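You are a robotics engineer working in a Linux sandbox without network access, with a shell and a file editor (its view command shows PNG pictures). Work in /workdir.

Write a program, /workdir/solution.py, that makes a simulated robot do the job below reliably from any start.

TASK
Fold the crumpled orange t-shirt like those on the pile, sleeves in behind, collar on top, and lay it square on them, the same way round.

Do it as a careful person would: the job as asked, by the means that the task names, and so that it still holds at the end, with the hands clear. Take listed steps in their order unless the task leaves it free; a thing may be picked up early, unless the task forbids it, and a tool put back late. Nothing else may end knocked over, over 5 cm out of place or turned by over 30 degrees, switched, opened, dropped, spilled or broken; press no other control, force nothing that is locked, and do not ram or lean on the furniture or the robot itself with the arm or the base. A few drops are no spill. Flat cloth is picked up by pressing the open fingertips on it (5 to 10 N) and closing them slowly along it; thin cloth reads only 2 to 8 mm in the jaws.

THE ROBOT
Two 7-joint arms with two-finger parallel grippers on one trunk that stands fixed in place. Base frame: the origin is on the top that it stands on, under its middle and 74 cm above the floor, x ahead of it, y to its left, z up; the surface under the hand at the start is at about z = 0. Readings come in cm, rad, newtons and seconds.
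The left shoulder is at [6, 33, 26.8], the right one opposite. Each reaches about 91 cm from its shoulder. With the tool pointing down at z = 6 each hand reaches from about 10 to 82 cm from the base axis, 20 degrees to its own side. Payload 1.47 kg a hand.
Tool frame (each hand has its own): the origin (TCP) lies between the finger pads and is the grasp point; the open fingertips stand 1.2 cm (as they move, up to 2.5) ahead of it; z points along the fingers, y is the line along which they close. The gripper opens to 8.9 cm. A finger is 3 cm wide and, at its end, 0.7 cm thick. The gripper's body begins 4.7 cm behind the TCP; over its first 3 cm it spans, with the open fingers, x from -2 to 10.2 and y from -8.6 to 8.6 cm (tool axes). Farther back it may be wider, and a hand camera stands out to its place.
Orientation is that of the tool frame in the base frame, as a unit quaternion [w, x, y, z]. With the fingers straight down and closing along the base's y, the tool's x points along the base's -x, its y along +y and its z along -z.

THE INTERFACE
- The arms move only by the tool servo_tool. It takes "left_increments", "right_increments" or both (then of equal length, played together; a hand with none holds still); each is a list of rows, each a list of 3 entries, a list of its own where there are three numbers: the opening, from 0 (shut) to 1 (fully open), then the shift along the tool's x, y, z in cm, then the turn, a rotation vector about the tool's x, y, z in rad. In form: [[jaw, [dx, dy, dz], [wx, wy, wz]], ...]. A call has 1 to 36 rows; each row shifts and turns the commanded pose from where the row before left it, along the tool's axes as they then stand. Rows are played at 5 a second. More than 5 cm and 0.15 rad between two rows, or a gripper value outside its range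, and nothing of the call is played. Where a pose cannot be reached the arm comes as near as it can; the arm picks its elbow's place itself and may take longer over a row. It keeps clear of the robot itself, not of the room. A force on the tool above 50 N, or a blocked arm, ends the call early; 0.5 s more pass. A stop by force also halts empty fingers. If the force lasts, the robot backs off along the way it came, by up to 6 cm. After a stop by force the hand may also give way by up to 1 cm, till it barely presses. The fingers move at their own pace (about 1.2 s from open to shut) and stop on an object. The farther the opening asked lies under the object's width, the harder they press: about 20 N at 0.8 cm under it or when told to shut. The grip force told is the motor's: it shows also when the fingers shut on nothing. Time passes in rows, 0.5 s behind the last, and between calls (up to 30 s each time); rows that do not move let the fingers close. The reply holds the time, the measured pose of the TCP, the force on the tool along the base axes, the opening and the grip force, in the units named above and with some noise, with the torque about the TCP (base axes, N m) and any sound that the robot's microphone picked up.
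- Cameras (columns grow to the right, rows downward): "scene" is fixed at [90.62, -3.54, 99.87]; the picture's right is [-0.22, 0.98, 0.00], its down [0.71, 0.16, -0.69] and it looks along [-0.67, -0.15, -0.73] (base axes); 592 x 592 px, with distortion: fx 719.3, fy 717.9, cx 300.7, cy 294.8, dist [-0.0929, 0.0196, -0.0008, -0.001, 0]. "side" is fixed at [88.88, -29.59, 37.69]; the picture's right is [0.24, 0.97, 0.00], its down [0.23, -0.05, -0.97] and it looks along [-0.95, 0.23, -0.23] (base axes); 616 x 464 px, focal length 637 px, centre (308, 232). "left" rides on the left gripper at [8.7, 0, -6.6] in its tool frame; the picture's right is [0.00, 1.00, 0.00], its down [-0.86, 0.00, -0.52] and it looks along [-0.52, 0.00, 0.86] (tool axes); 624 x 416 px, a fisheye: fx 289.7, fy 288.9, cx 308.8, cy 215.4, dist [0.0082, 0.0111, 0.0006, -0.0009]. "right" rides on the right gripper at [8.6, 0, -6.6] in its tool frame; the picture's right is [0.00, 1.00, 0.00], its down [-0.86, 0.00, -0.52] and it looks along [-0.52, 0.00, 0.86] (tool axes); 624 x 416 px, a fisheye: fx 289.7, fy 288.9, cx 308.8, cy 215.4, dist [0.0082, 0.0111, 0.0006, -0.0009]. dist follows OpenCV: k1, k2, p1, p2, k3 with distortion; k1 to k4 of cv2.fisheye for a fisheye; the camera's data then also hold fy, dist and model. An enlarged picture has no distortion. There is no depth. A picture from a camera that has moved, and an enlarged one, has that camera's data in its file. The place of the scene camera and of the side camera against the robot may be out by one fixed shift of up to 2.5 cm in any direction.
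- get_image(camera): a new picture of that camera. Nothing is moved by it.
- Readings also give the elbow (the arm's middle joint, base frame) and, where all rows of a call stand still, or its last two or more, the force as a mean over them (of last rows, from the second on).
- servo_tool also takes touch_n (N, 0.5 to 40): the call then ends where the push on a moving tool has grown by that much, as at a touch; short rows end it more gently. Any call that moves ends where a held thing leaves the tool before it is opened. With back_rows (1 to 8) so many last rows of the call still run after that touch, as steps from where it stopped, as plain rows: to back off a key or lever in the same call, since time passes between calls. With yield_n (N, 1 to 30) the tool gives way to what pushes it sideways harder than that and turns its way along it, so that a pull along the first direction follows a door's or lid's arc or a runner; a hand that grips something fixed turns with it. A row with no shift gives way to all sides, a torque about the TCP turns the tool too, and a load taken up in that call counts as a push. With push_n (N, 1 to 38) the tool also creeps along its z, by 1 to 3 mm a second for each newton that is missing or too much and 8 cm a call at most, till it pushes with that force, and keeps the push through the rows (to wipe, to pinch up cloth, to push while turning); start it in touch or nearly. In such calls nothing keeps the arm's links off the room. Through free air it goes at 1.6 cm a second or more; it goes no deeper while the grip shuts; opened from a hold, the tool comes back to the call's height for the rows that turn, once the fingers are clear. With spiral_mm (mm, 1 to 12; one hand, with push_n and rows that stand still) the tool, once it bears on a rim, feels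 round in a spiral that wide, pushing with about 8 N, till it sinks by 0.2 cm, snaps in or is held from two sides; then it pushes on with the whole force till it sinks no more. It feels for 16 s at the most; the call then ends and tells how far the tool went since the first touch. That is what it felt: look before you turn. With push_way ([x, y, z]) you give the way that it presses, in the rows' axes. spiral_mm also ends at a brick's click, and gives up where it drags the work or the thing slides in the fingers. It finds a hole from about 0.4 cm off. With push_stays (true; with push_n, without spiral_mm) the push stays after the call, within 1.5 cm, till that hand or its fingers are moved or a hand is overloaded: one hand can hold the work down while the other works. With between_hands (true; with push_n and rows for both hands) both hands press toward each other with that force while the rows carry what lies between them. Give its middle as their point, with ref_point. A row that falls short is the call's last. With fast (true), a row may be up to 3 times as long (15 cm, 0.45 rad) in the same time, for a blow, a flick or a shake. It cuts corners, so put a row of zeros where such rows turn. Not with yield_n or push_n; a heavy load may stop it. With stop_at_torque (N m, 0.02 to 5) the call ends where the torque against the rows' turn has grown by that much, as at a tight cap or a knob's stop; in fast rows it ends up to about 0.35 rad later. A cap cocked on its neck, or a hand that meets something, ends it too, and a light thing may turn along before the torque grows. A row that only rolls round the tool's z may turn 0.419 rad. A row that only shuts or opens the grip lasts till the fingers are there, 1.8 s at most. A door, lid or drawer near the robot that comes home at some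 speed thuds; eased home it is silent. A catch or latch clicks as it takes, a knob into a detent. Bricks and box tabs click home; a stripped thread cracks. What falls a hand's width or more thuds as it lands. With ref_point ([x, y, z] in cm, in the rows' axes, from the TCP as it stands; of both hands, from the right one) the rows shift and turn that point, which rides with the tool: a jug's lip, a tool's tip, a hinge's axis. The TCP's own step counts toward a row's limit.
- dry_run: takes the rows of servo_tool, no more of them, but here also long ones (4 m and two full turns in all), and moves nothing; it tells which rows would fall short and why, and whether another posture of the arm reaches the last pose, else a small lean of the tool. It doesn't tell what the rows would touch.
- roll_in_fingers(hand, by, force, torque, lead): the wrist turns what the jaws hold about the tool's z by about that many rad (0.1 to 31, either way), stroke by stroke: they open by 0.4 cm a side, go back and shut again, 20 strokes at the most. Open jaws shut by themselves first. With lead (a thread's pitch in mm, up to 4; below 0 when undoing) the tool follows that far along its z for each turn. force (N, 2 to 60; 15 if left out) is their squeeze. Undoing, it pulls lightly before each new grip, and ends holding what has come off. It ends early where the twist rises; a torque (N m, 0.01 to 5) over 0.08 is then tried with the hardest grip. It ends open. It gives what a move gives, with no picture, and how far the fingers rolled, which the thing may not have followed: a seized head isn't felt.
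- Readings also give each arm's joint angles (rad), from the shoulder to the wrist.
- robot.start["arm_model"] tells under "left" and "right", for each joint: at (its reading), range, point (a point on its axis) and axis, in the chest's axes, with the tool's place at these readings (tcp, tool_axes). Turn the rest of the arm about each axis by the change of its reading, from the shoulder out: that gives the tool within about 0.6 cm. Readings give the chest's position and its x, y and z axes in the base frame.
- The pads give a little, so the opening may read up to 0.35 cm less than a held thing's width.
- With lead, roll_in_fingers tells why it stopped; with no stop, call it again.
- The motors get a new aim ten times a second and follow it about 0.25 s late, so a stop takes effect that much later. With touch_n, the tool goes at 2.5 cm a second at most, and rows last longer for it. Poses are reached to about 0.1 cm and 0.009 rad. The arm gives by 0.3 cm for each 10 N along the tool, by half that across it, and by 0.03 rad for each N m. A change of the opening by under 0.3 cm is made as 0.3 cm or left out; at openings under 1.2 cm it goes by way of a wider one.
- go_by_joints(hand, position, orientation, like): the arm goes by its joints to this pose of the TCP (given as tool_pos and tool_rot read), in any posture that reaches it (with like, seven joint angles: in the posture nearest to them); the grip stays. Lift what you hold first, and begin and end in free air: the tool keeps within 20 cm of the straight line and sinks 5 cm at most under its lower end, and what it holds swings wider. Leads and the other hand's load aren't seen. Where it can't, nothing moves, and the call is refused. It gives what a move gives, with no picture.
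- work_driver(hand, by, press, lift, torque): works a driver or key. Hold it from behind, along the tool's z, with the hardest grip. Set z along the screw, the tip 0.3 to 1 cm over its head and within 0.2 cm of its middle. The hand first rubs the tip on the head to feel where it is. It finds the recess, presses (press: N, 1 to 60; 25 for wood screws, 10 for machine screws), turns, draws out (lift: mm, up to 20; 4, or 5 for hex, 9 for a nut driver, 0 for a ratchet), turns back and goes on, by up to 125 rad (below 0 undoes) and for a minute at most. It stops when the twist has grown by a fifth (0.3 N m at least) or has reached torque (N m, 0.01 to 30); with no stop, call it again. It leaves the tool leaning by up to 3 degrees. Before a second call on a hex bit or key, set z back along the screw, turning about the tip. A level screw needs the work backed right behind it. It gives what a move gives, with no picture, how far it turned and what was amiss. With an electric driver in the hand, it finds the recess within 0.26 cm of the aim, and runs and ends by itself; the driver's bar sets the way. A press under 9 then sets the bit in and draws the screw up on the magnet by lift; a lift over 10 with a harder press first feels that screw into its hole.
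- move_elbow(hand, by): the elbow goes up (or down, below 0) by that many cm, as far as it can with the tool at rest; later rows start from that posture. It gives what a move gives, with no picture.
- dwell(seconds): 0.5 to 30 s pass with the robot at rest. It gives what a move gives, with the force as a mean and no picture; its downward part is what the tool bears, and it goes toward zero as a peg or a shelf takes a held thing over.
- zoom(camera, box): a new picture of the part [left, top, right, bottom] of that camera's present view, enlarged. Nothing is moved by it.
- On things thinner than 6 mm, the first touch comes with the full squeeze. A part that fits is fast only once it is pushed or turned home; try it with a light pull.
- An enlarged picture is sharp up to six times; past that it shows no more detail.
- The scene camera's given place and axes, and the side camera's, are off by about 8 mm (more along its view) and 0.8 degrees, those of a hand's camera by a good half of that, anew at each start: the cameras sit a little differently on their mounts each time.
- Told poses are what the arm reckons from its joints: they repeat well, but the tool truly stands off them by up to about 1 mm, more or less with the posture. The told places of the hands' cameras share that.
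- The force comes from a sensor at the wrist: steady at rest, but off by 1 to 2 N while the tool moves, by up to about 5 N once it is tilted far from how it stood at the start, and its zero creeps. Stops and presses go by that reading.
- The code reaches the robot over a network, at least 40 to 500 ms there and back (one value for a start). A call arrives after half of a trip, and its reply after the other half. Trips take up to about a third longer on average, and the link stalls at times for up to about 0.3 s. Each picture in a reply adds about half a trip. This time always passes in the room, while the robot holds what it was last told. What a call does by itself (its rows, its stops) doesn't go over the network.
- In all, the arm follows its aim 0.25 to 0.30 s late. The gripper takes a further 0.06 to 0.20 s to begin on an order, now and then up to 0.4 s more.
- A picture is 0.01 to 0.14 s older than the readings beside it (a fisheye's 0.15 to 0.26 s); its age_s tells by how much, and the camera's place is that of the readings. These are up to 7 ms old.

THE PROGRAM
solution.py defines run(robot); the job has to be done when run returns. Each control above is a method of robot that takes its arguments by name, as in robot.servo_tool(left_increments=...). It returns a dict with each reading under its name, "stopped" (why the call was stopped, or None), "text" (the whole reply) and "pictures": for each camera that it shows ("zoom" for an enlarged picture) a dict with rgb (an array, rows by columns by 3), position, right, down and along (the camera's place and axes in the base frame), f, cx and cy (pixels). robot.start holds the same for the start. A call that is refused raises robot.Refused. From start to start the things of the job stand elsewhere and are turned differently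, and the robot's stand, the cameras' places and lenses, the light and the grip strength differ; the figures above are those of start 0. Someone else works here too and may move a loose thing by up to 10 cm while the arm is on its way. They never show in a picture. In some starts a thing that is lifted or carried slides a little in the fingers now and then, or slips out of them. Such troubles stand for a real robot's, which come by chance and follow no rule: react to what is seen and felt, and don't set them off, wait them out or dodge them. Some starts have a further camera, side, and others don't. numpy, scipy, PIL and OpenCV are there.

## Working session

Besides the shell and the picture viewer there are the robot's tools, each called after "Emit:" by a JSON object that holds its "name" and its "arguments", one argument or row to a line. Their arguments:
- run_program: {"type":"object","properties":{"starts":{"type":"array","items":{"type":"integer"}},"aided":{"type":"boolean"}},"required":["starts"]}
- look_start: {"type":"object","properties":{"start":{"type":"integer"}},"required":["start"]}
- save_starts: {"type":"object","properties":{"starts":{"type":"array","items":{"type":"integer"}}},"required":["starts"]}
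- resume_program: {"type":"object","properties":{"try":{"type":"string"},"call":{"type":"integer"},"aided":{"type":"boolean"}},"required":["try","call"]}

Start 0 reads:
time: 0.0
left_tool_pos: [38.83, 5.23, 32.39]
left_tool_rot: [0.0, 0.0, 1.0, 0.0]
left_ft_force: [0.0, 0.0, 0.0]
left_moment: [0.0, 0.0, 0.0]
left_finger_gap: 8.88
left_grip_force: 0.1
left_joint angles: [0.576, -0.169, 0.115, 1.948, 0.019, 1.363, -2.456]
left_elbow: [5.81, 32.39, 56.6]
right_tool_pos: [40.5, -36.6, 28.96]
right_tool_rot: [0.001, 0.0, 1.0, 0.0]
right_ft_force: [0.0, 0.0, 0.0]
right_moment: [0.0, 0.0, 0.0]
right_finger_gap: 8.88
right_grip_force: 0.1
right_joint angles: [-0.967, -0.609, 0.674, 2.278, 0.374, 1.375, 2.679]
right_elbow: [1.1, -20.09, 53.22]
chest position: [0.0, 0.0, 26.81]
chest axes: [[1.0, 0.0, 0.0], [0.0, 1.0, 0.0], [0.0, 0.0, 1.0]]
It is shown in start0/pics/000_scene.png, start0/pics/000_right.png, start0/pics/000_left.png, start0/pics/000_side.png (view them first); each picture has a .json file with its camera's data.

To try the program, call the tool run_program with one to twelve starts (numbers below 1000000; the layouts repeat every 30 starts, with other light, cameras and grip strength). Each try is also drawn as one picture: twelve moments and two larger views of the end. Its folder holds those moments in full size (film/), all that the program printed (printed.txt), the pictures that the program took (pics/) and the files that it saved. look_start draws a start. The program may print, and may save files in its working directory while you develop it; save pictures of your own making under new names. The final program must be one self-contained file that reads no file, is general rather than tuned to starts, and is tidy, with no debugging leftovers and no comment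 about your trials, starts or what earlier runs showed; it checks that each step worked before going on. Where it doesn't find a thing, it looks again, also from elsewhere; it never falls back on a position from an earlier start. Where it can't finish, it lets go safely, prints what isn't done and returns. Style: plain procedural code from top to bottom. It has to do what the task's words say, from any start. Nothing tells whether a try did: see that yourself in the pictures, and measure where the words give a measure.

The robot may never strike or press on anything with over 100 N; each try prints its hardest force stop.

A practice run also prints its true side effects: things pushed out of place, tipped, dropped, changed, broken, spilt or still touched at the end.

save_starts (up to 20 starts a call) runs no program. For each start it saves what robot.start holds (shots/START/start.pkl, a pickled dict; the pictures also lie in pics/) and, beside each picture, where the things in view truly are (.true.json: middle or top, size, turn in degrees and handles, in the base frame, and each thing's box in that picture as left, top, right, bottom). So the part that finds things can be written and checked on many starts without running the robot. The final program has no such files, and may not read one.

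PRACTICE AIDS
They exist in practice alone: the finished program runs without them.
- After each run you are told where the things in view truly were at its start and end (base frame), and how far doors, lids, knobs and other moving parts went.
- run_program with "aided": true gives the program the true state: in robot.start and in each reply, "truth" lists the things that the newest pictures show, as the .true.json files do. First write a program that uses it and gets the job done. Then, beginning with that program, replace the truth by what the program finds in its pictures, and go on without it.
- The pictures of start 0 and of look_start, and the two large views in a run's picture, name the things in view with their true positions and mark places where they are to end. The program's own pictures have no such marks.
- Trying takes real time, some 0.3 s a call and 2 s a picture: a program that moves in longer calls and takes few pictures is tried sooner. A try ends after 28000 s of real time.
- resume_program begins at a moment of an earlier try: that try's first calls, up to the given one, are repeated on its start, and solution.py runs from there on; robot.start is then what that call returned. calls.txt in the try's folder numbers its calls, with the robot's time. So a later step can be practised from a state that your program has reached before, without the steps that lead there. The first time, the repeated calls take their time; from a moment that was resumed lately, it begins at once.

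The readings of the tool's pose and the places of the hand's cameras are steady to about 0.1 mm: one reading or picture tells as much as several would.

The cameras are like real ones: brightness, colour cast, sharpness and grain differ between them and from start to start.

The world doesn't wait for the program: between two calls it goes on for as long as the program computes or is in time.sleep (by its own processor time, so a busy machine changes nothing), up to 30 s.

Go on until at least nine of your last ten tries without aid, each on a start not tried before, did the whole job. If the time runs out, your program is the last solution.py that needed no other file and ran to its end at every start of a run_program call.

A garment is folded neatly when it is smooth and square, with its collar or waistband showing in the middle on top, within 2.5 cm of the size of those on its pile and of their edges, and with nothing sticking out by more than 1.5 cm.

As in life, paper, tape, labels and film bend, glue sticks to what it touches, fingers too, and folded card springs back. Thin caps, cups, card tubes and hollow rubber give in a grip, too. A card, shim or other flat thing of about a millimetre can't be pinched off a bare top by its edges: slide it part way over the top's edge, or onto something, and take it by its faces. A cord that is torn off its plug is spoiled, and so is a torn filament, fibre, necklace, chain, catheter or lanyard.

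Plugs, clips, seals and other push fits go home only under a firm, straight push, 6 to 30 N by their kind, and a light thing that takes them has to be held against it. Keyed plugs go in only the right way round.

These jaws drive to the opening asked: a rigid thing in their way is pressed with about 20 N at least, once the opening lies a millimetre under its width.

```bash
cd /workdir; ls -laR . | head -50; cat start0/pics/*.json; nproc; free -g; python3 -c "import numpy, scipy, cv2, PIL; print(numpy.__version__, scipy.__version__, cv2.__version__, PIL.__version__)"; pip list 2>/dev/null
```

```text
.:
total 16
drwxr-xr-x  4 agent agent 4096 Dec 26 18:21 .
drwxr-xr-x 22 root  root  4096 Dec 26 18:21 ..
drwxr-xr-x  2 agent agent 4096 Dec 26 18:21 pics
drwxr-xr-x  3 agent agent 4096 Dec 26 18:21 start0

./pics:
total 8
drwxr-xr-x 2 agent agent 4096 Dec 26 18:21 .
drwxr-xr-x 4 agent agent 4096 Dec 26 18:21 ..

./start0:
total 12
drwxr-xr-x 3 agent agent 4096 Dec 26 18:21 .
drwxr-xr-x 4 agent agent 4096 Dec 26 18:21 ..
drwxr-xr-x 2 agent agent 4096 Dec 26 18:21 pics

./start0/pics:
total 1408
drwxr-xr-x 2 agent agent   4096 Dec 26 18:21 .
drwxr-xr-x 3 agent agent   4096 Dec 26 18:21 ..
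-rw-r--r-- 1 agent agent    269 Jan  1  1970 000_left.json
-rw-r--r-- 1 agent agent 280178 Jan  1  1970 000_left.png
-rw-r--r-- 1 agent agent    269 Jan  1  1970 000_right.json
-rw-r--r-- 1 agent agent 342066 Jan  1  1970 000_right.png
-rw-r--r-- 1 agent agent    274 Jan  1  1970 000_scene.json
-rw-r--r-- 1 agent agent 378048 Jan  1  1970 000_scene.png
-rw-r--r-- 1 agent agent    195 Jan  1  1970 000_side.json
-rw-r--r-- 1 agent agent 406298 Jan  1  1970 000_side.png
{"position": [30.08, 5.13, 39.05], "right": [-0.0003, 1.0, -0.0012], "down": [0.8562, 0.0009, 0.5166], "along": [0.5166, -0.0009, -0.8562], "f": 289.7, "cx": 308.8, "cy": 215.4, "fy": 288.9, "dist": [0.0082, 0.0111, 0.0006, -0.0009], "model": "fisheye", "age_s": 0.239}{"position": [31.97, -36.55, 35.55], "right": [0.0003, 1.0, -0.002], "down": [0.8557, 0.0007, 0.5174], "along": [0.5174, -0.0018, -0.8557], "f": 289.7, "cx": 308.8, "cy": 215.4, "fy": 288.9, "dist": [0.0082, 0.0111, 0.0006, -0.0009], "model": "fisheye", "age_s": 0.178}{"position": [90.62, -3.54, 99.87], "right": [-0.2153, 0.9766, 0.0], "down": [0.7083, 0.1561, -0.6884], "along": [-0.6723, -0.1482, -0.7253], "f": 719.3, "cx": 300.7, "cy": 294.8, "fy": 717.9, "dist": [-0.0929, 0.0196, -0.0008, -0.001, 0], "model": "radial", "age_s": 0.029}{"position": [88.88, -29.59, 37.69], "right": [0.2362, 0.9717, 0.0], "down": [0.2259, -0.0549, -0.9726], "along": [-0.9451, 0.2298, -0.2325], "f": 637.4, "cx": 308.0, "cy": 232.0, "age_s": 0.026}2
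               total        used        free      shared  buff/cache   available
Mem:               3           0           3           0           0           3
Swap:              0           0           0
2.3.5 1.16.1 4.12.0 12.3.0
```

View /workdir/start0/pics/000_scene.png

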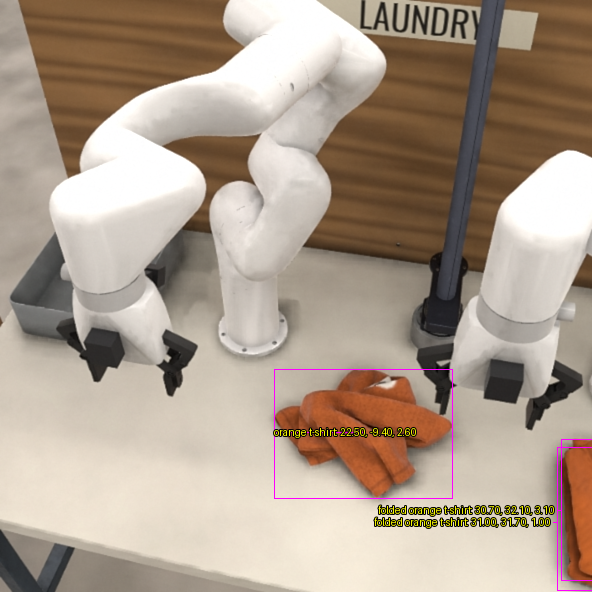

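View /workdir/start0/pics/000_right.png

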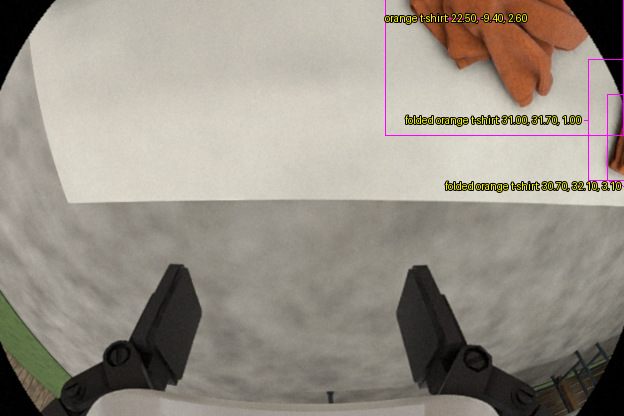

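View /workdir/start0/pics/000_left.png

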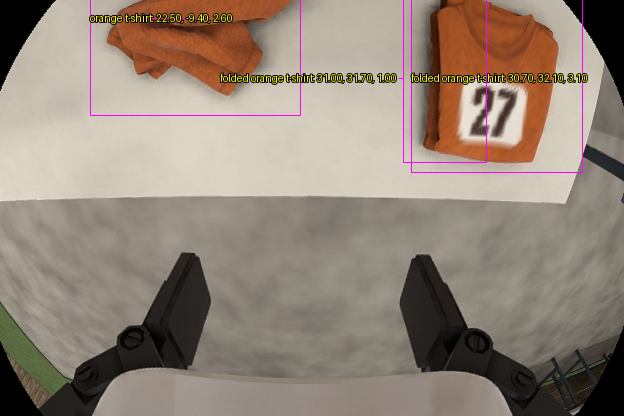

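View /workdir/start0/pics/000_side.png

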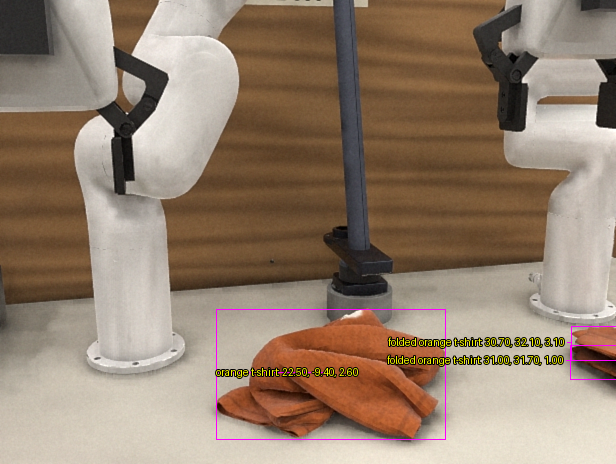

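Emit:
{"name": "save_starts", "arguments": {
  "starts": [0,1,2,3,4,5,6,7,8,9,10,11,12,13,14,15,16,17,18,19]
}}

```text
shots/0: start.pkl, pics/000_scene.true.json, pics/000_right.true.json, pics/000_left.true.json, pics/000_side.true.json
shots/1: start.pkl, pics/000_scene.true.json, pics/000_right.true.json, pics/000_left.true.json, pics/000_side.true.json
shots/2: start.pkl, pics/000_scene.true.json, pics/000_right.true.json, pics/000_left.true.json, pics/000_side.true.json
shots/3: start.pkl, pics/000_scene.true.json, pics/000_right.true.json, pics/000_left.true.json, pics/000_side.true.json
shots/4: start.pkl, pics/000_scene.true.json, pics/000_right.true.json, pics/000_left.true.json, pics/000_side.true.json
shots/5: start.pkl, pics/000_scene.true.json, pics/000_right.true.json, pics/000_left.true.json, pics/000_side.true.json
shots/6: start.pkl, pics/000_scene.true.json, pics/000_right.true.json, pics/000_left.true.json, pics/000_side.true.json
shots/7: start.pkl, pics/000_scene.true.json, pics/000_right.true.json, pics/000_left.true.json, pics/000_side.true.json
shots/8: start.pkl, pics/000_scene.true.json, pics/000_right.true.json, pics/000_left.true.json, pics/000_side.true.json
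shots/9: start.pkl, pics/000_scene.true.json, pics/000_right.true.json, pics/000_left.true.json, pics/000_side.true.json
shots/10: start.pkl, pics/000_scene.true.json, pics/000_right.true.json, pics/000_left.true.json, pics/000_side.true.json
shots/11: start.pkl, pics/000_scene.true.json, pics/000_right.true.json, pics/000_left.true.json, pics/000_side.true.json
shots/12: start.pkl, pics/000_scene.true.json, pics/000_right.true.json, pics/000_left.true.json, pics/000_side.true.json
shots/13: start.pkl, pics/000_scene.true.json, pics/000_right.true.json, pics/000_left.true.json, pics/000_side.true.json
shots/14: start.pkl, pics/000_scene.true.json, pics/000_right.true.json, pics/000_left.true.json, pics/000_side.true.json
shots/15: start.pkl, pics/000_scene.true.json, pics/000_right.true.json, pics/000_left.true.json, pics/000_side.true.json
shots/16: start.pkl, pics/000_scene.true.json, pics/000_right.true.json, pics/000_left.true.json, pics/000_side.true.json
shots/17: start.pkl, pics/000_scene.true.json, pics/000_right.true.json, pics/000_left.true.json, pics/000_side.true.json
shots/18: start.pkl, pics/000_scene.true.json, pics/000_right.true.json, pics/000_left.true.json, pics/000_side.true.json
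shots/19: start.pkl, pics/000_scene.true.json, pics/000_right.true.json, pics/000_left.true.json, pics/000_side.true.json
```

```bash
cd /workdir; ls -R shots | head -40; ls pics | head
```

```text
shots:
0
1
10
11
12
13
14
15
16
17
18
19
2
3
4
5
6
7
8
9

shots/0:
pics
start.pkl

shots/0/pics:
000_left.json
000_left.png
000_left.true.json
000_right.json
000_right.png
000_right.true.json
000_scene.json
000_scene.png
000_scene.true.json
000_side.json
000_side.png
000_side.true.json
```

```bash
cd /workdir; cat shots/0/pics/*.true.json; echo; python3 -c "
import pickle
d=pickle.load(open('shots/0/start.pkl','rb'))
for k,v in d.items():
    if k=='pictures':
        for c,p in v.items(): print(c,{a:(b if a!='rgb' else b.shape) for a,b in p.items()})
    else: print(k,v)
"
```

```text
{"time_s": 0.0, "things": [{"name": "orange t-shirt", "centre": [22.5, -9.4, 2.6], "corners": [[21.6, 3.9, 3.0], [11.1, -13.1, 0.3], [24.1, -24.3, 0.8], [34.9, -5.8, 0.6]], "top_z": 8.0, "own_corners": [[28.0, -7.0, 0.6], [25.4, -11.7, 0.2], [21.5, -6.1, 0.1], [22.9, -24.0, 0.7]], "lies_open": 0.21, "neck": [18.6, -13.3, 0.2], "box": [90, -76, 300, 115]}, {"name": "folded orange t-shirt", "centre": [30.7, 32.1, 3.1], "size": [21.5, 24.4, 2.1], "yaw": 91.0, "tilt": 0, "foot_top_z": [2.1, 4.1], "box": [411, -18, 582, 172]}, {"name": "folded orange t-shirt", "centre": [31.0, 31.7, 1.0], "size": [21.5, 24.4, 2.1], "yaw": 89.0, "tilt": 0, "foot_top_z": [-0.2, 2.2], "box": [403, -9, 486, 162]}]}{"time_s": 0.0, "things": [{"name": "orange t-shirt", "centre": [22.5, -9.4, 2.6], "corners": [[21.6, 3.9, 3.0], [11.1, -13.1, 0.3], [24.1, -24.3, 0.8], [34.9, -5.8, 0.6]], "top_z": 8.0, "own_corners": [[28.0, -7.0, 0.6], [25.4, -11.7, 0.2], [21.5, -6.1, 0.1], [22.9, -24.0, 0.7]], "lies_open": 0.21, "neck":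 [18.6, -13.3, 0.2], "box": [385, -93, 623, 135]}, {"name": "folded orange t-shirt", "centre": [30.7, 32.1, 3.1], "size": [21.5, 24.4, 2.1], "yaw": 91.0, "tilt": 0, "foot_top_z": [2.1, 4.1], "box": [607, 94, 645, 180]}, {"name": "folded orange t-shirt", "centre": [31.0, 31.7, 1.0], "size": [21.5, 24.4, 2.1], "yaw": 89.0, "tilt": 0, "foot_top_z": [-0.2, 2.2], "box": [588, 59, 645, 180]}]}{"time_s": 0.0, "things": [{"name": "orange t-shirt", "centre": [22.5, -9.4, 2.6], "corners": [[21.6, 3.9, 3.0], [11.1, -13.1, 0.3], [24.1, -24.3, 0.8], [34.9, -5.8, 0.6]], "top_z": 8.0, "own_corners": [[28.0, -7.0, 0.6], [25.4, -11.7, 0.2], [21.5, -6.1, 0.1], [22.9, -24.0, 0.7]], "lies_open": 0.21, "neck": [18.6, -13.3, 0.2], "box": [274, 369, 452, 498]}, {"name": "folded orange t-shirt", "centre": [30.7, 32.1, 3.1], "size": [21.5, 24.4, 2.1], "yaw": 91.0, "tilt": 0, "foot_top_z": [2.1, 4.1], "box": [561, 439, 605, 580]}, {"name": "folded orange t-shirt", "centre": [31.0, 31.7, 1.0], "size": [21.5, 24.4, 2.1], "yaw": 89.0, "tilt": 0, "foot_top_z": [-0.2, 2.2], "box": [557, 447, 605, 590]}]}{"time_s": 0.0, "things": [{"name": "orange t-shirt", "centre": [22.5, -9.4, 2.6], "corners": [[21.6, 3.9, 3.0], [11.1, -13.1, 0.3], [24.1, -24.3, 0.8], [34.9, -5.8, 0.6]], "top_z": 8.0, "own_corners": [[28.0, -7.0, 0.6], [25.4, -11.7, 0.2], [21.5, -6.1, 0.1], [22.9, -24.0, 0.7]], "lies_open": 0.21, "neck": [18.6, -13.3, 0.2], "box": [216, 309, 445, 439]}, {"name": "folded orange t-shirt", "centre": [30.7, 32.1, 3.1], "size": [21.5, 24.4, 2.1], "yaw": 91.0, "tilt": 0, "foot_top_z": [2.1, 4.1], "box": [571, 326, 616, 360]}, {"name": "folded orange t-shirt", "centre": [31.0, 31.7, 1.0], "size": [21.5, 24.4, 2.1], "yaw": 89.0, "tilt": 0, "foot_top_z": [-0.2, 2.2], "box": [570, 345, 616, 379]}]}
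stopped None
text time: 0.0
left_tool_pos: [38.83, 5.23, 32.39]
left_tool_rot: [0.0, 0.0, 1.0, 0.0]
left_ft_force: [0.0, 0.0, 0.0]
left_moment: [0.0, 0.0, 0.0]
left_finger_gap: 8.88
left_grip_force: 0.1
left_joint angles: [0.576, -0.169, 0.115, 1.948, 0.019, 1.363, -2.456]
left_elbow: [5.81, 32.39, 56.6]
right_tool_pos: [40.5, -36.6, 28.96]
right_tool_rot: [0.001, 0.0, 1.0, 0.0]
right_ft_force: [0.0, 0.0, 0.0]
right_moment: [0.0, 0.0, 0.0]
right_finger_gap: 8.88
right_grip_force: 0.1
right_joint angles: [-0.967, -0.609, 0.674, 2.278, 0.374, 1.375, 2.679]
right_elbow: [1.1, -20.09, 53.22]
chest position: [0.0, 0.0, 26.81]
chest axes: [[1.0, 0.0, 0.0], [0.0, 1.0, 0.0], [0.0, 0.0, 1.0]]
time 0.0
left_tool_pos [38.83, 5.23, 32.39]
left_tool_rot [0.0, 0.0, 1.0, 0.0]
left_ft_force [0.0, 0.0, 0.0]
left_moment [0.0, 0.0, 0.0]
left_finger_gap 8.88
left_grip_force 0.1
left_joint angles [0.576, -0.169, 0.115, 1.948, 0.019, 1.363, -2.456]
left_elbow [5.81, 32.39, 56.6]
right_tool_pos [40.5, -36.6, 28.96]
right_tool_rot [0.001, 0.0, 1.0, 0.0]
right_ft_force [0.0, 0.0, 0.0]
right_moment [0.0, 0.0, 0.0]
right_finger_gap 8.88
right_grip_force 0.1
right_joint angles [-0.967, -0.609, 0.674, 2.278, 0.374, 1.375, 2.679]
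right_elbow [1.1, -20.09, 53.22]
chest position [0.0, 0.0, 26.81]
chest axes [[1.0, 0.0, 0.0], [0.0, 1.0, 0.0], [0.0, 0.0, 1.0]]
scene {'position': array([90.62, -3.54, 99.87]), 'right': array([-0.2153,  0.9766,  0.    ]), 'down': array([ 0.7083,  0.1561, -0.6884]), 'along': array([-0.6723, -0.1482, -0.7253]), 'f': 719.3, 'cx': 300.7, 'cy': 294.8, 'fy': 717.9, 'dist': array([-0.0929,  0.0196, -0.0008, -0.001 ,  0.    ]), 'model': 'radial', 'age_s': 0.029, 'rgb': (592, 592, 3)}
right {'position': array([ 31.97, -36.55,  35.55]), 'right': array([ 3.e-04,  1.e+00, -2.e-03]), 'down': array([8.557e-01, 7.000e-04, 5.174e-01]), 'along': array([ 0.5174, -0.0018, -0.8557]), 'f': 289.7, 'cx': 308.8, 'cy': 215.4, 'fy': 288.9, 'dist': array([ 0.0082,  0.0111,  0.0006, -0.0009]), 'model': 'fisheye', 'age_s': 0.178, 'rgb': (416, 624, 3)}
left {'position': array([30.08,  5.13, 39.05]), 'right': array([-3.0e-04,  1.0e+00, -1.2e-03]), 'down': array([0.8562, 0.0009, 0.5166]), 'along': array([ 0.5166, -0.0009, -0.8562]), 'f': 289.7, 'cx': 308.8, 'cy': 215.4, 'fy': 288.9, 'dist': array([ 0.0082,  0.0111,  0.0006, -0.0009]), 'model': 'fisheye', 'age_s': 0.239, 'rgb': (416, 624, 3)}
side {'position': array([ 88.88, -29.59,  37.69]), 'right': array([0.2362, 0.9717, 0.    ]), 'down': array([ 0.2259, -0.0549, -0.9726]), 'along': array([-0.9451,  0.2298, -0.2325]), 'f': 637.4, 'cx': 308.0, 'cy': 232.0, 'age_s': 0.026, 'rgb': (464, 616, 3)}
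arm_model {'left': {'at': [0.57666, -0.16947, 0.11449, 1.94709, 0.01955, 1.36258, -2.45585], 'range': [[-3.05433, 3.05433], [-2.02458, 2.05949], [-3.05433, 3.05433], [-0.05236, 3.15905], [-3.05433, 3.05433], [-1.65806, 3.10669], [-3.05433, 3.05433]], 'point': [[6.0, 33.0, 0.0], [6.0, 33.0, 0.0], [1.86, 35.69, 28.88], [5.84, 32.39, 29.76], [32.93, 10.04, 30.27], [32.93, 10.04, 30.27], [38.81, 5.23, 20.58]], 'axis': [[0.0, 0.0, -1.0], [0.5453, 0.8383, 0.0], [0.1414, -0.092, -0.9857], [0.636, 0.7714, 0.0193], [-0.7575, 0.6194, 0.2065], [0.633, 0.7741, 0.0], [-0.0002, 0.0001, 1.0]], 'slides': [False, False, False, False, False, False, False], 'tcp': [38.81, 5.23, 5.6], 'tool_axes': [[-1.0, -0.0002, -0.0002], [-0.0002, 1.0, -0.0001], [0.0002, -0.0001, -1.0]]}, 'right': {'at': [-0.96761, -0.60982, 0.6744, 2.27835, 0.3728, 1.37532, 2.67908], 'range': [[-3.05433, 3.05433], [-2.02458, 2.05949], [-3.05433, 3.05433], [-0.05236, 3.15905], [-3.05433, 3.05433], [-1.65806, 3.10669], [-3.05433, 3.05433]], 'point': [[6.0, -33.0, 0.0], [6.0, -33.0, 0.0], [-3.52, -19.18, 24.02], [1.09, -20.09, 26.37], [33.67, -33.19, 26.85], [33.67, -33.19, 26.85], [40.48, -36.59, 17.16]], 'axis': [[0.0, 0.0, 1.0], [0.8236, 0.5672, 0.0], [-0.3248, 0.4716, 0.8198], [0.3529, 0.8646, -0.3576], [0.878, -0.4382, -0.1929], [0.4465, 0.8948, -0.0002], [0.0011, -0.0008, -1.0]], 'slides': [False, False, False, False, False, False, False], 'tcp': [40.49, -36.6, 2.18], 'tool_axes': [[-1.0, 0.0003, -0.0011], [0.0003, 1.0, -0.0008], [0.0011, -0.0008, -1.0]]}}
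```

Emit:
{"name": "save_starts", "arguments": {
  "starts": [20,21,22,23,24,25,26,27,28,29]
}}

```text
shots/20: start.pkl, pics/000_scene.true.json, pics/000_right.true.json, pics/000_left.true.json, pics/000_side.true.json
shots/21: start.pkl, pics/000_scene.true.json, pics/000_right.true.json, pics/000_left.true.json, pics/000_side.true.json
shots/22: start.pkl, pics/000_scene.true.json, pics/000_right.true.json, pics/000_left.true.json, pics/000_side.true.json
shots/23: start.pkl, pics/000_scene.true.json, pics/000_right.true.json, pics/000_left.true.json, pics/000_side.true.json
shots/24: start.pkl, pics/000_scene.true.json, pics/000_right.true.json, pics/000_left.true.json, pics/000_side.true.json
shots/25: start.pkl, pics/000_scene.true.json, pics/000_right.true.json, pics/000_left.true.json, pics/000_side.true.json
shots/26: start.pkl, pics/000_scene.true.json, pics/000_right.true.json, pics/000_left.true.json, pics/000_side.true.json
shots/27: start.pkl, pics/000_scene.true.json, pics/000_right.true.json, pics/000_left.true.json, pics/000_side.true.json
shots/28: start.pkl, pics/000_scene.true.json, pics/000_right.true.json, pics/000_left.true.json, pics/000_side.true.json
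shots/29: start.pkl, pics/000_scene.true.json, pics/000_right.true.json, pics/000_left.true.json, pics/000_side.true.json
```

```bash
cd /workdir; mkdir -p dev; cat > dev/mont.py <<'E'
import pickle, json, numpy as np, cv2
for cam in ['scene','left','right']:
    ims=[]
    for s in range(30):
        d=pickle.load(open(f'shots/{s}/start.pkl','rb'))
        im=d['pictures'][cam]['rgb'][:,:,::-1]
        im=cv2.resize(im,(320,320) if cam=='scene' else (320,214),interpolation=cv2.INTER_AREA).copy()
        cv2.putText(im,str(s),(5,20),0,0.7,(0,0,255),2)
        ims.append(im)
    cv2.imwrite(f'dev/m_{cam}.png',np.vstack([np.hstack(ims[i*6:i*6+6]) for i in range(5)]))
for s in range(30):
    d=pickle.load(open(f'shots/{s}/start.pkl','rb'))
    T={}
    for c in d['pictures']:
        for t in json.load(open(f'shots/{s}/pics/000_{c}.true.json'))['things']:
            T[(t['name'],tuple(t['centre']))]=t
    print(s, list(d['pictures']), d['pictures']['scene']['position'], d['pictures']['scene']['rgb'].shape, d['pictures']['scene']['f'], 'sh',d['arm_model']['left']['point'][0], d['chest position'])
    for k,t in T.items(): print('    ',t['name'],t['centre'],t.get('size'),t.get('yaw'),t.get('lies_open'))
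E
python3 dev/mont.py
```

```text
0 ['scene', 'right', 'left', 'side'] [90.62 -3.54 99.87] (592, 592, 3) 719.3 sh [6.0, 33.0, 0.0] [0.0, 0.0, 26.81]
     orange t-shirt [22.5, -9.4, 2.6] None None 0.21
     folded orange t-shirt [30.7, 32.1, 3.1] [21.5, 24.4, 2.1] 91.0 None
     folded orange t-shirt [31.0, 31.7, 1.0] [21.5, 24.4, 2.1] 89.0 None
1 ['scene', 'right', 'left', 'side'] [ 79.48 -41.63  55.33] (592, 592, 3) 682.2 sh [6.0, 33.0, 0.0] [-0.01, -0.0, 26.8]
     orange t-shirt [22.2, -9.4, 2.6] None None 0.2
     folded orange t-shirt [30.7, 32.1, 3.1] [21.5, 24.4, 2.1] 91.0 None
     folded orange t-shirt [31.0, 31.7, 1.0] [21.5, 24.4, 2.1] 89.0 None
2 ['scene', 'right', 'left', 'side'] [ 79.23 -42.26  65.28] (592, 592, 3) 643.8 sh [6.0, 33.0, 0.0] [-0.0, 0.02, 26.79]
     orange t-shirt [29.8, -11.2, 2.6] None None 0.2
     folded orange t-shirt [30.7, 32.1, 3.1] [21.5, 24.4, 2.1] 91.0 None
     folded orange t-shirt [31.0, 31.7, 1.0] [21.5, 24.4, 2.1] 89.0 None
3 ['scene', 'right', 'left', 'side'] [ 83.47 -25.17  62.22] (592, 592, 3) 662.3 sh [6.0, 33.0, 0.0] [0.01, -0.01, 26.78]
     orange t-shirt [26.0, -6.7, 2.6] None None 0.2
4 ['scene', 'right', 'left', 'side'] [-66.59 -52.41  89.27] (592, 592, 3) 702.8 sh [6.0, 33.0, 0.0] [-0.01, 0.01, 26.8]
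     orange t-shirt [13.3, -12.3, 2.6] None None 0.2
     folded orange t-shirt [9.3, -52.1, 3.1] [21.5, 24.4, 2.1] -89.0 None
5 ['scene', 'right', 'left', 'side'] [-40.3  -22.94  70.85] (592, 592, 3) 585.1 sh [6.0, 33.0, 0.0] [0.02, -0.01, 26.79]
     orange t-shirt [15.2, -11.1, 2.6] None None 0.21
6 ['scene', 'right', 'left', 'side'] [ 64.92 -52.5   69.33] (592, 592, 3) 719.3 sh [6.0, 33.0, 0.0] [0.0, 0.0, 26.81]
     orange t-shirt [23.0, -13.0, 2.6] None None 0.2
     folded orange t-shirt [14.3, -57.1, 3.1] [21.5, 24.4, 2.1] -89.0 None
     folded orange t-shirt [14.0, -56.7, 1.0] [21.5, 24.4, 2.1] -91.0 None
7 ['scene', 'right', 'left', 'side'] [ 73.47 -38.09  77.66] (592, 592, 3) 556.5 sh [6.0, 33.0, 0.0] [-0.01, 0.03, 26.79]
     orange t-shirt [19.5, -8.8, 2.6] None None 0.2
8 ['scene', 'right', 'left', 'side'] [ 95.46 -25.6   60.18] (592, 592, 3) 547.4 sh [6.0, 33.0, 0.0] [-0.01, -0.0, 26.81]
     orange t-shirt [21.6, -4.4, 2.6] None None 0.2
9 ['scene', 'right', 'left', 'side'] [ 64.03 -39.34  80.5 ] (592, 592, 3) 558.1 sh [6.0, 33.0, 0.0] [0.0, 0.0, 26.81]
     orange t-shirt [25.0, -15.3, 2.6] None None 0.21
     folded orange t-shirt [14.2, -57.1, 3.1] [21.5, 24.4, 2.1] -89.0 None
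     folded orange t-shirt [13.9, -56.7, 1.0] [21.5, 24.4, 2.1] -91.0 None
10 ['scene', 'right', 'left', 'side'] [ 78.97 -30.03  74.55] (592, 592, 3) 520.1 sh [6.0, 33.0, 0.0] [-0.0, 0.0, 26.8]
     orange t-shirt [21.0, -15.6, 2.6] None None 0.2
     folded orange t-shirt [30.7, 32.1, 3.1] [21.5, 24.4, 2.1] 91.0 None
     folded orange t-shirt [31.0, 31.7, 1.0] [21.5, 24.4, 2.1] 89.0 None
11 ['scene', 'right', 'left', 'side'] [ 65.58 -32.61  81.2 ] (592, 592, 3) 575.2 sh [6.0, 33.0, 0.0] [0.01, 0.01, 26.8]
     orange t-shirt [20.0, -7.3, 2.6] None None 0.2
     folded orange t-shirt [9.3, -52.1, 3.1] [21.5, 24.4, 2.1] -89.0 None
     folded orange t-shirt [9.0, -51.7, 1.0] [21.5, 24.4, 2.1] -91.0 None
12 ['scene', 'right', 'left', 'side'] [-72.   -33.89  88.67] (592, 592, 3) 719.3 sh [6.0, 33.0, 0.0] [0.01, -0.0, 26.78]
     orange t-shirt [16.4, -13.2, 2.6] None None 0.2
13 ['scene', 'right', 'left', 'side'] [80.11 16.23 56.04] (592, 592, 3) 698.5 sh [6.0, 33.0, 0.0] [0.01, -0.02, 26.81]
     orange t-shirt [19.2, -3.0, 2.6] None None 0.2
     folded orange t-shirt [30.7, 42.1, 3.1] [21.5, 24.4, 2.1] 91.0 None
     folded orange t-shirt [31.0, 41.7, 1.0] [21.5, 24.4, 2.1] 89.0 None
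14 ['scene', 'right', 'left', 'side'] [71.06 15.11 65.34] (592, 592, 3) 691.3 sh [6.0, 33.0, 0.0] [-0.01, 0.0, 26.8]
     orange t-shirt [20.5, 0.4, 2.6] None None 0.2
     folded orange t-shirt [30.7, 42.1, 3.1] [21.5, 24.4, 2.1] 91.0 None
     folded orange t-shirt [31.0, 41.7, 1.0] [21.5, 24.4, 2.1] 89.0 None
15 ['scene', 'right', 'left', 'side'] [63.53 16.45 69.  ] (592, 592, 3) 719.3 sh [6.0, 33.0, 0.0] [-0.01, 0.02, 26.79]
     orange t-shirt [18.7, 1.5, 2.6] None None 0.2
     folded orange t-shirt [30.7, 42.1, 3.1] [21.5, 24.4, 2.1] 91.0 None
     folded orange t-shirt [31.0, 41.7, 1.0] [21.5, 24.4, 2.1] 89.0 None
16 ['scene', 'right', 'left', 'side'] [66.73  8.04 77.79] (592, 592, 3) 644.9 sh [6.0, 33.0, 0.0] [0.01, -0.01, 26.8]
     orange t-shirt [20.9, -5.1, 2.6] None None 0.21
     folded orange t-shirt [30.7, 42.1, 3.1] [21.5, 24.4, 2.1] 91.0 None
     folded orange t-shirt [31.0, 41.7, 1.0] [21.5, 24.4, 2.1] 89.0 None
17 ['scene', 'right', 'left', 'side'] [ 65.42 -25.4   84.99] (592, 592, 3) 558.6 sh [6.0, 33.0, 0.0] [-0.0, 0.0, 26.8]
     orange t-shirt [20.9, -12.8, 2.6] None None 0.2
     folded orange t-shirt [9.2, -52.1, 3.1] [21.5, 24.4, 2.1] -89.0 None
     folded orange t-shirt [8.9, -51.7, 1.0] [21.5, 24.4, 2.1] -91.0 None
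18 ['scene', 'right', 'left', 'side'] [ 89.35 -33.16 111.66] (592, 592, 3) 719.3 sh [6.0, 33.0, 0.0] [0.0, 0.01, 26.81]
     orange t-shirt [23.7, -17.7, 2.6] None None 0.2
     folded orange t-shirt [14.3, -57.1, 3.1] [21.5, 24.4, 2.1] -89.0 None
     folded orange t-shirt [14.0, -56.7, 1.0] [21.5, 24.4, 2.1] -91.0 None
19 ['scene', 'right', 'left', 'side'] [-0.36 31.48 68.63] (592, 592, 3) 686.7 sh [6.0, 33.0, 0.0] [0.01, -0.02, 26.82]
     orange t-shirt [14.7, -5.6, 2.6] None None 0.2
     folded orange t-shirt [14.3, -52.1, 3.1] [21.5, 24.4, 2.1] -89.0 None
     folded orange t-shirt [14.0, -51.7, 1.0] [21.5, 24.4, 2.1] -91.0 None
20 ['scene', 'right', 'left', 'side'] [ 65.35 -49.2   78.38] (592, 592, 3) 624.4 sh [6.0, 33.0, 0.0] [-0.0, -0.0, 26.8]
     orange t-shirt [24.1, -18.0, 2.6] None None 0.2
     folded orange t-shirt [14.2, -57.1, 3.1] [21.5, 24.4, 2.1] -89.0 None
     folded orange t-shirt [13.9, -56.7, 1.0] [21.5, 24.4, 2.1] -91.0 None
21 ['scene', 'right', 'left', 'side'] [-12.75 -46.35  70.79] (592, 592, 3) 589.0 sh [6.0, 33.0, 0.0] [-0.01, 0.01, 26.8]
     orange t-shirt [25.0, -6.5, 2.6] None None 0.2
     folded orange t-shirt [30.7, 32.1, 3.1] [21.5, 24.4, 2.1] 91.0 None
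     folded orange t-shirt [31.0, 31.7, 1.0] [21.5, 24.4, 2.1] 89.0 None
22 ['scene', 'right', 'left', 'side'] [ 56.7  -60.89  82.04] (592, 592, 3) 719.3 sh [6.0, 33.0, 0.0] [0.0, -0.0, 26.8]
     orange t-shirt [21.3, -9.4, 2.6] None None 0.2
     folded orange t-shirt [9.3, -52.1, 3.1] [21.5, 24.4, 2.1] -89.0 None
     folded orange t-shirt [9.0, -51.7, 1.0] [21.5, 24.4, 2.1] -91.0 None
23 ['scene', 'right', 'left', 'side'] [76.04 -1.54 67.32] (592, 592, 3) 587.8 sh [6.0, 33.0, 0.0] [-0.01, -0.02, 26.78]
     orange t-shirt [22.4, -3.4, 2.6] None None 0.2
     folded orange t-shirt [30.7, 32.1, 3.1] [21.5, 24.4, 2.1] 91.0 None
     folded orange t-shirt [31.0, 31.7, 1.0] [21.5, 24.4, 2.1] 89.0 None
24 ['scene', 'right', 'left', 'side'] [66.66 -8.34 72.53] (592, 592, 3) 719.3 sh [6.0, 33.0, 0.0] [-0.0, 0.0, 26.8]
     orange t-shirt [18.2, 1.4, 2.6] None None 0.21
     folded orange t-shirt [30.7, 42.1, 3.1] [21.5, 24.4, 2.1] 91.0 None
     folded orange t-shirt [31.0, 41.7, 1.0] [21.5, 24.4, 2.1] 89.0 None
25 ['scene', 'right', 'left', 'side'] [ 63.65 -71.43  62.84] (592, 592, 3) 719.3 sh [6.0, 33.0, 0.0] [0.02, 0.01, 26.82]
     orange t-shirt [23.9, -14.0, 2.6] None None 0.2
     folded orange t-shirt [14.3, -57.1, 3.1] [21.5, 24.4, 2.1] -89.0 None
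     folded orange t-shirt [14.0, -56.7, 1.0] [21.5, 24.4, 2.1] -91.0 None
26 ['scene', 'right', 'left', 'side'] [66.61 26.54 72.09] (592, 592, 3) 686.2 sh [6.0, 33.0, 0.0] [0.02, -0.02, 26.8]
     orange t-shirt [18.9, -1.3, 2.6] None None 0.2
     folded orange t-shirt [30.7, 42.1, 3.1] [21.5, 24.4, 2.1] 91.0 None
     folded orange t-shirt [31.0, 41.7, 1.0] [21.5, 24.4, 2.1] 89.0 None
27 ['scene', 'right', 'left', 'side'] [ 72.32 -25.25  76.94] (592, 592, 3) 586.7 sh [6.0, 33.0, 0.0] [-0.0, -0.0, 26.81]
     orange t-shirt [30.7, -9.5, 2.6] None None 0.2
28 ['scene', 'right', 'left', 'side'] [ 76.33 -48.9  105.83] (592, 592, 3) 719.3 sh [6.0, 33.0, 0.0] [0.02, -0.0, 26.79]
     orange t-shirt [24.9, -15.8, 2.6] None None 0.2
     folded orange t-shirt [30.7, 32.1, 3.1] [21.5, 24.4, 2.1] 91.0 None
     folded orange t-shirt [31.0, 31.7, 1.0] [21.5, 24.4, 2.1] 89.0 None
29 ['scene', 'right', 'left', 'side'] [74.48 17.81 62.05] (592, 592, 3) 719.3 sh [6.0, 33.0, 0.0] [0.02, 0.0, 26.81]
     orange t-shirt [18.9, 4.2, 2.6] None None 0.2
     folded orange t-shirt [30.7, 42.1, 3.1] [21.5, 24.4, 2.1] 91.0 None
     folded orange t-shirt [31.0, 41.7, 1.0] [21.5, 24.4, 2.1] 89.0 None
```

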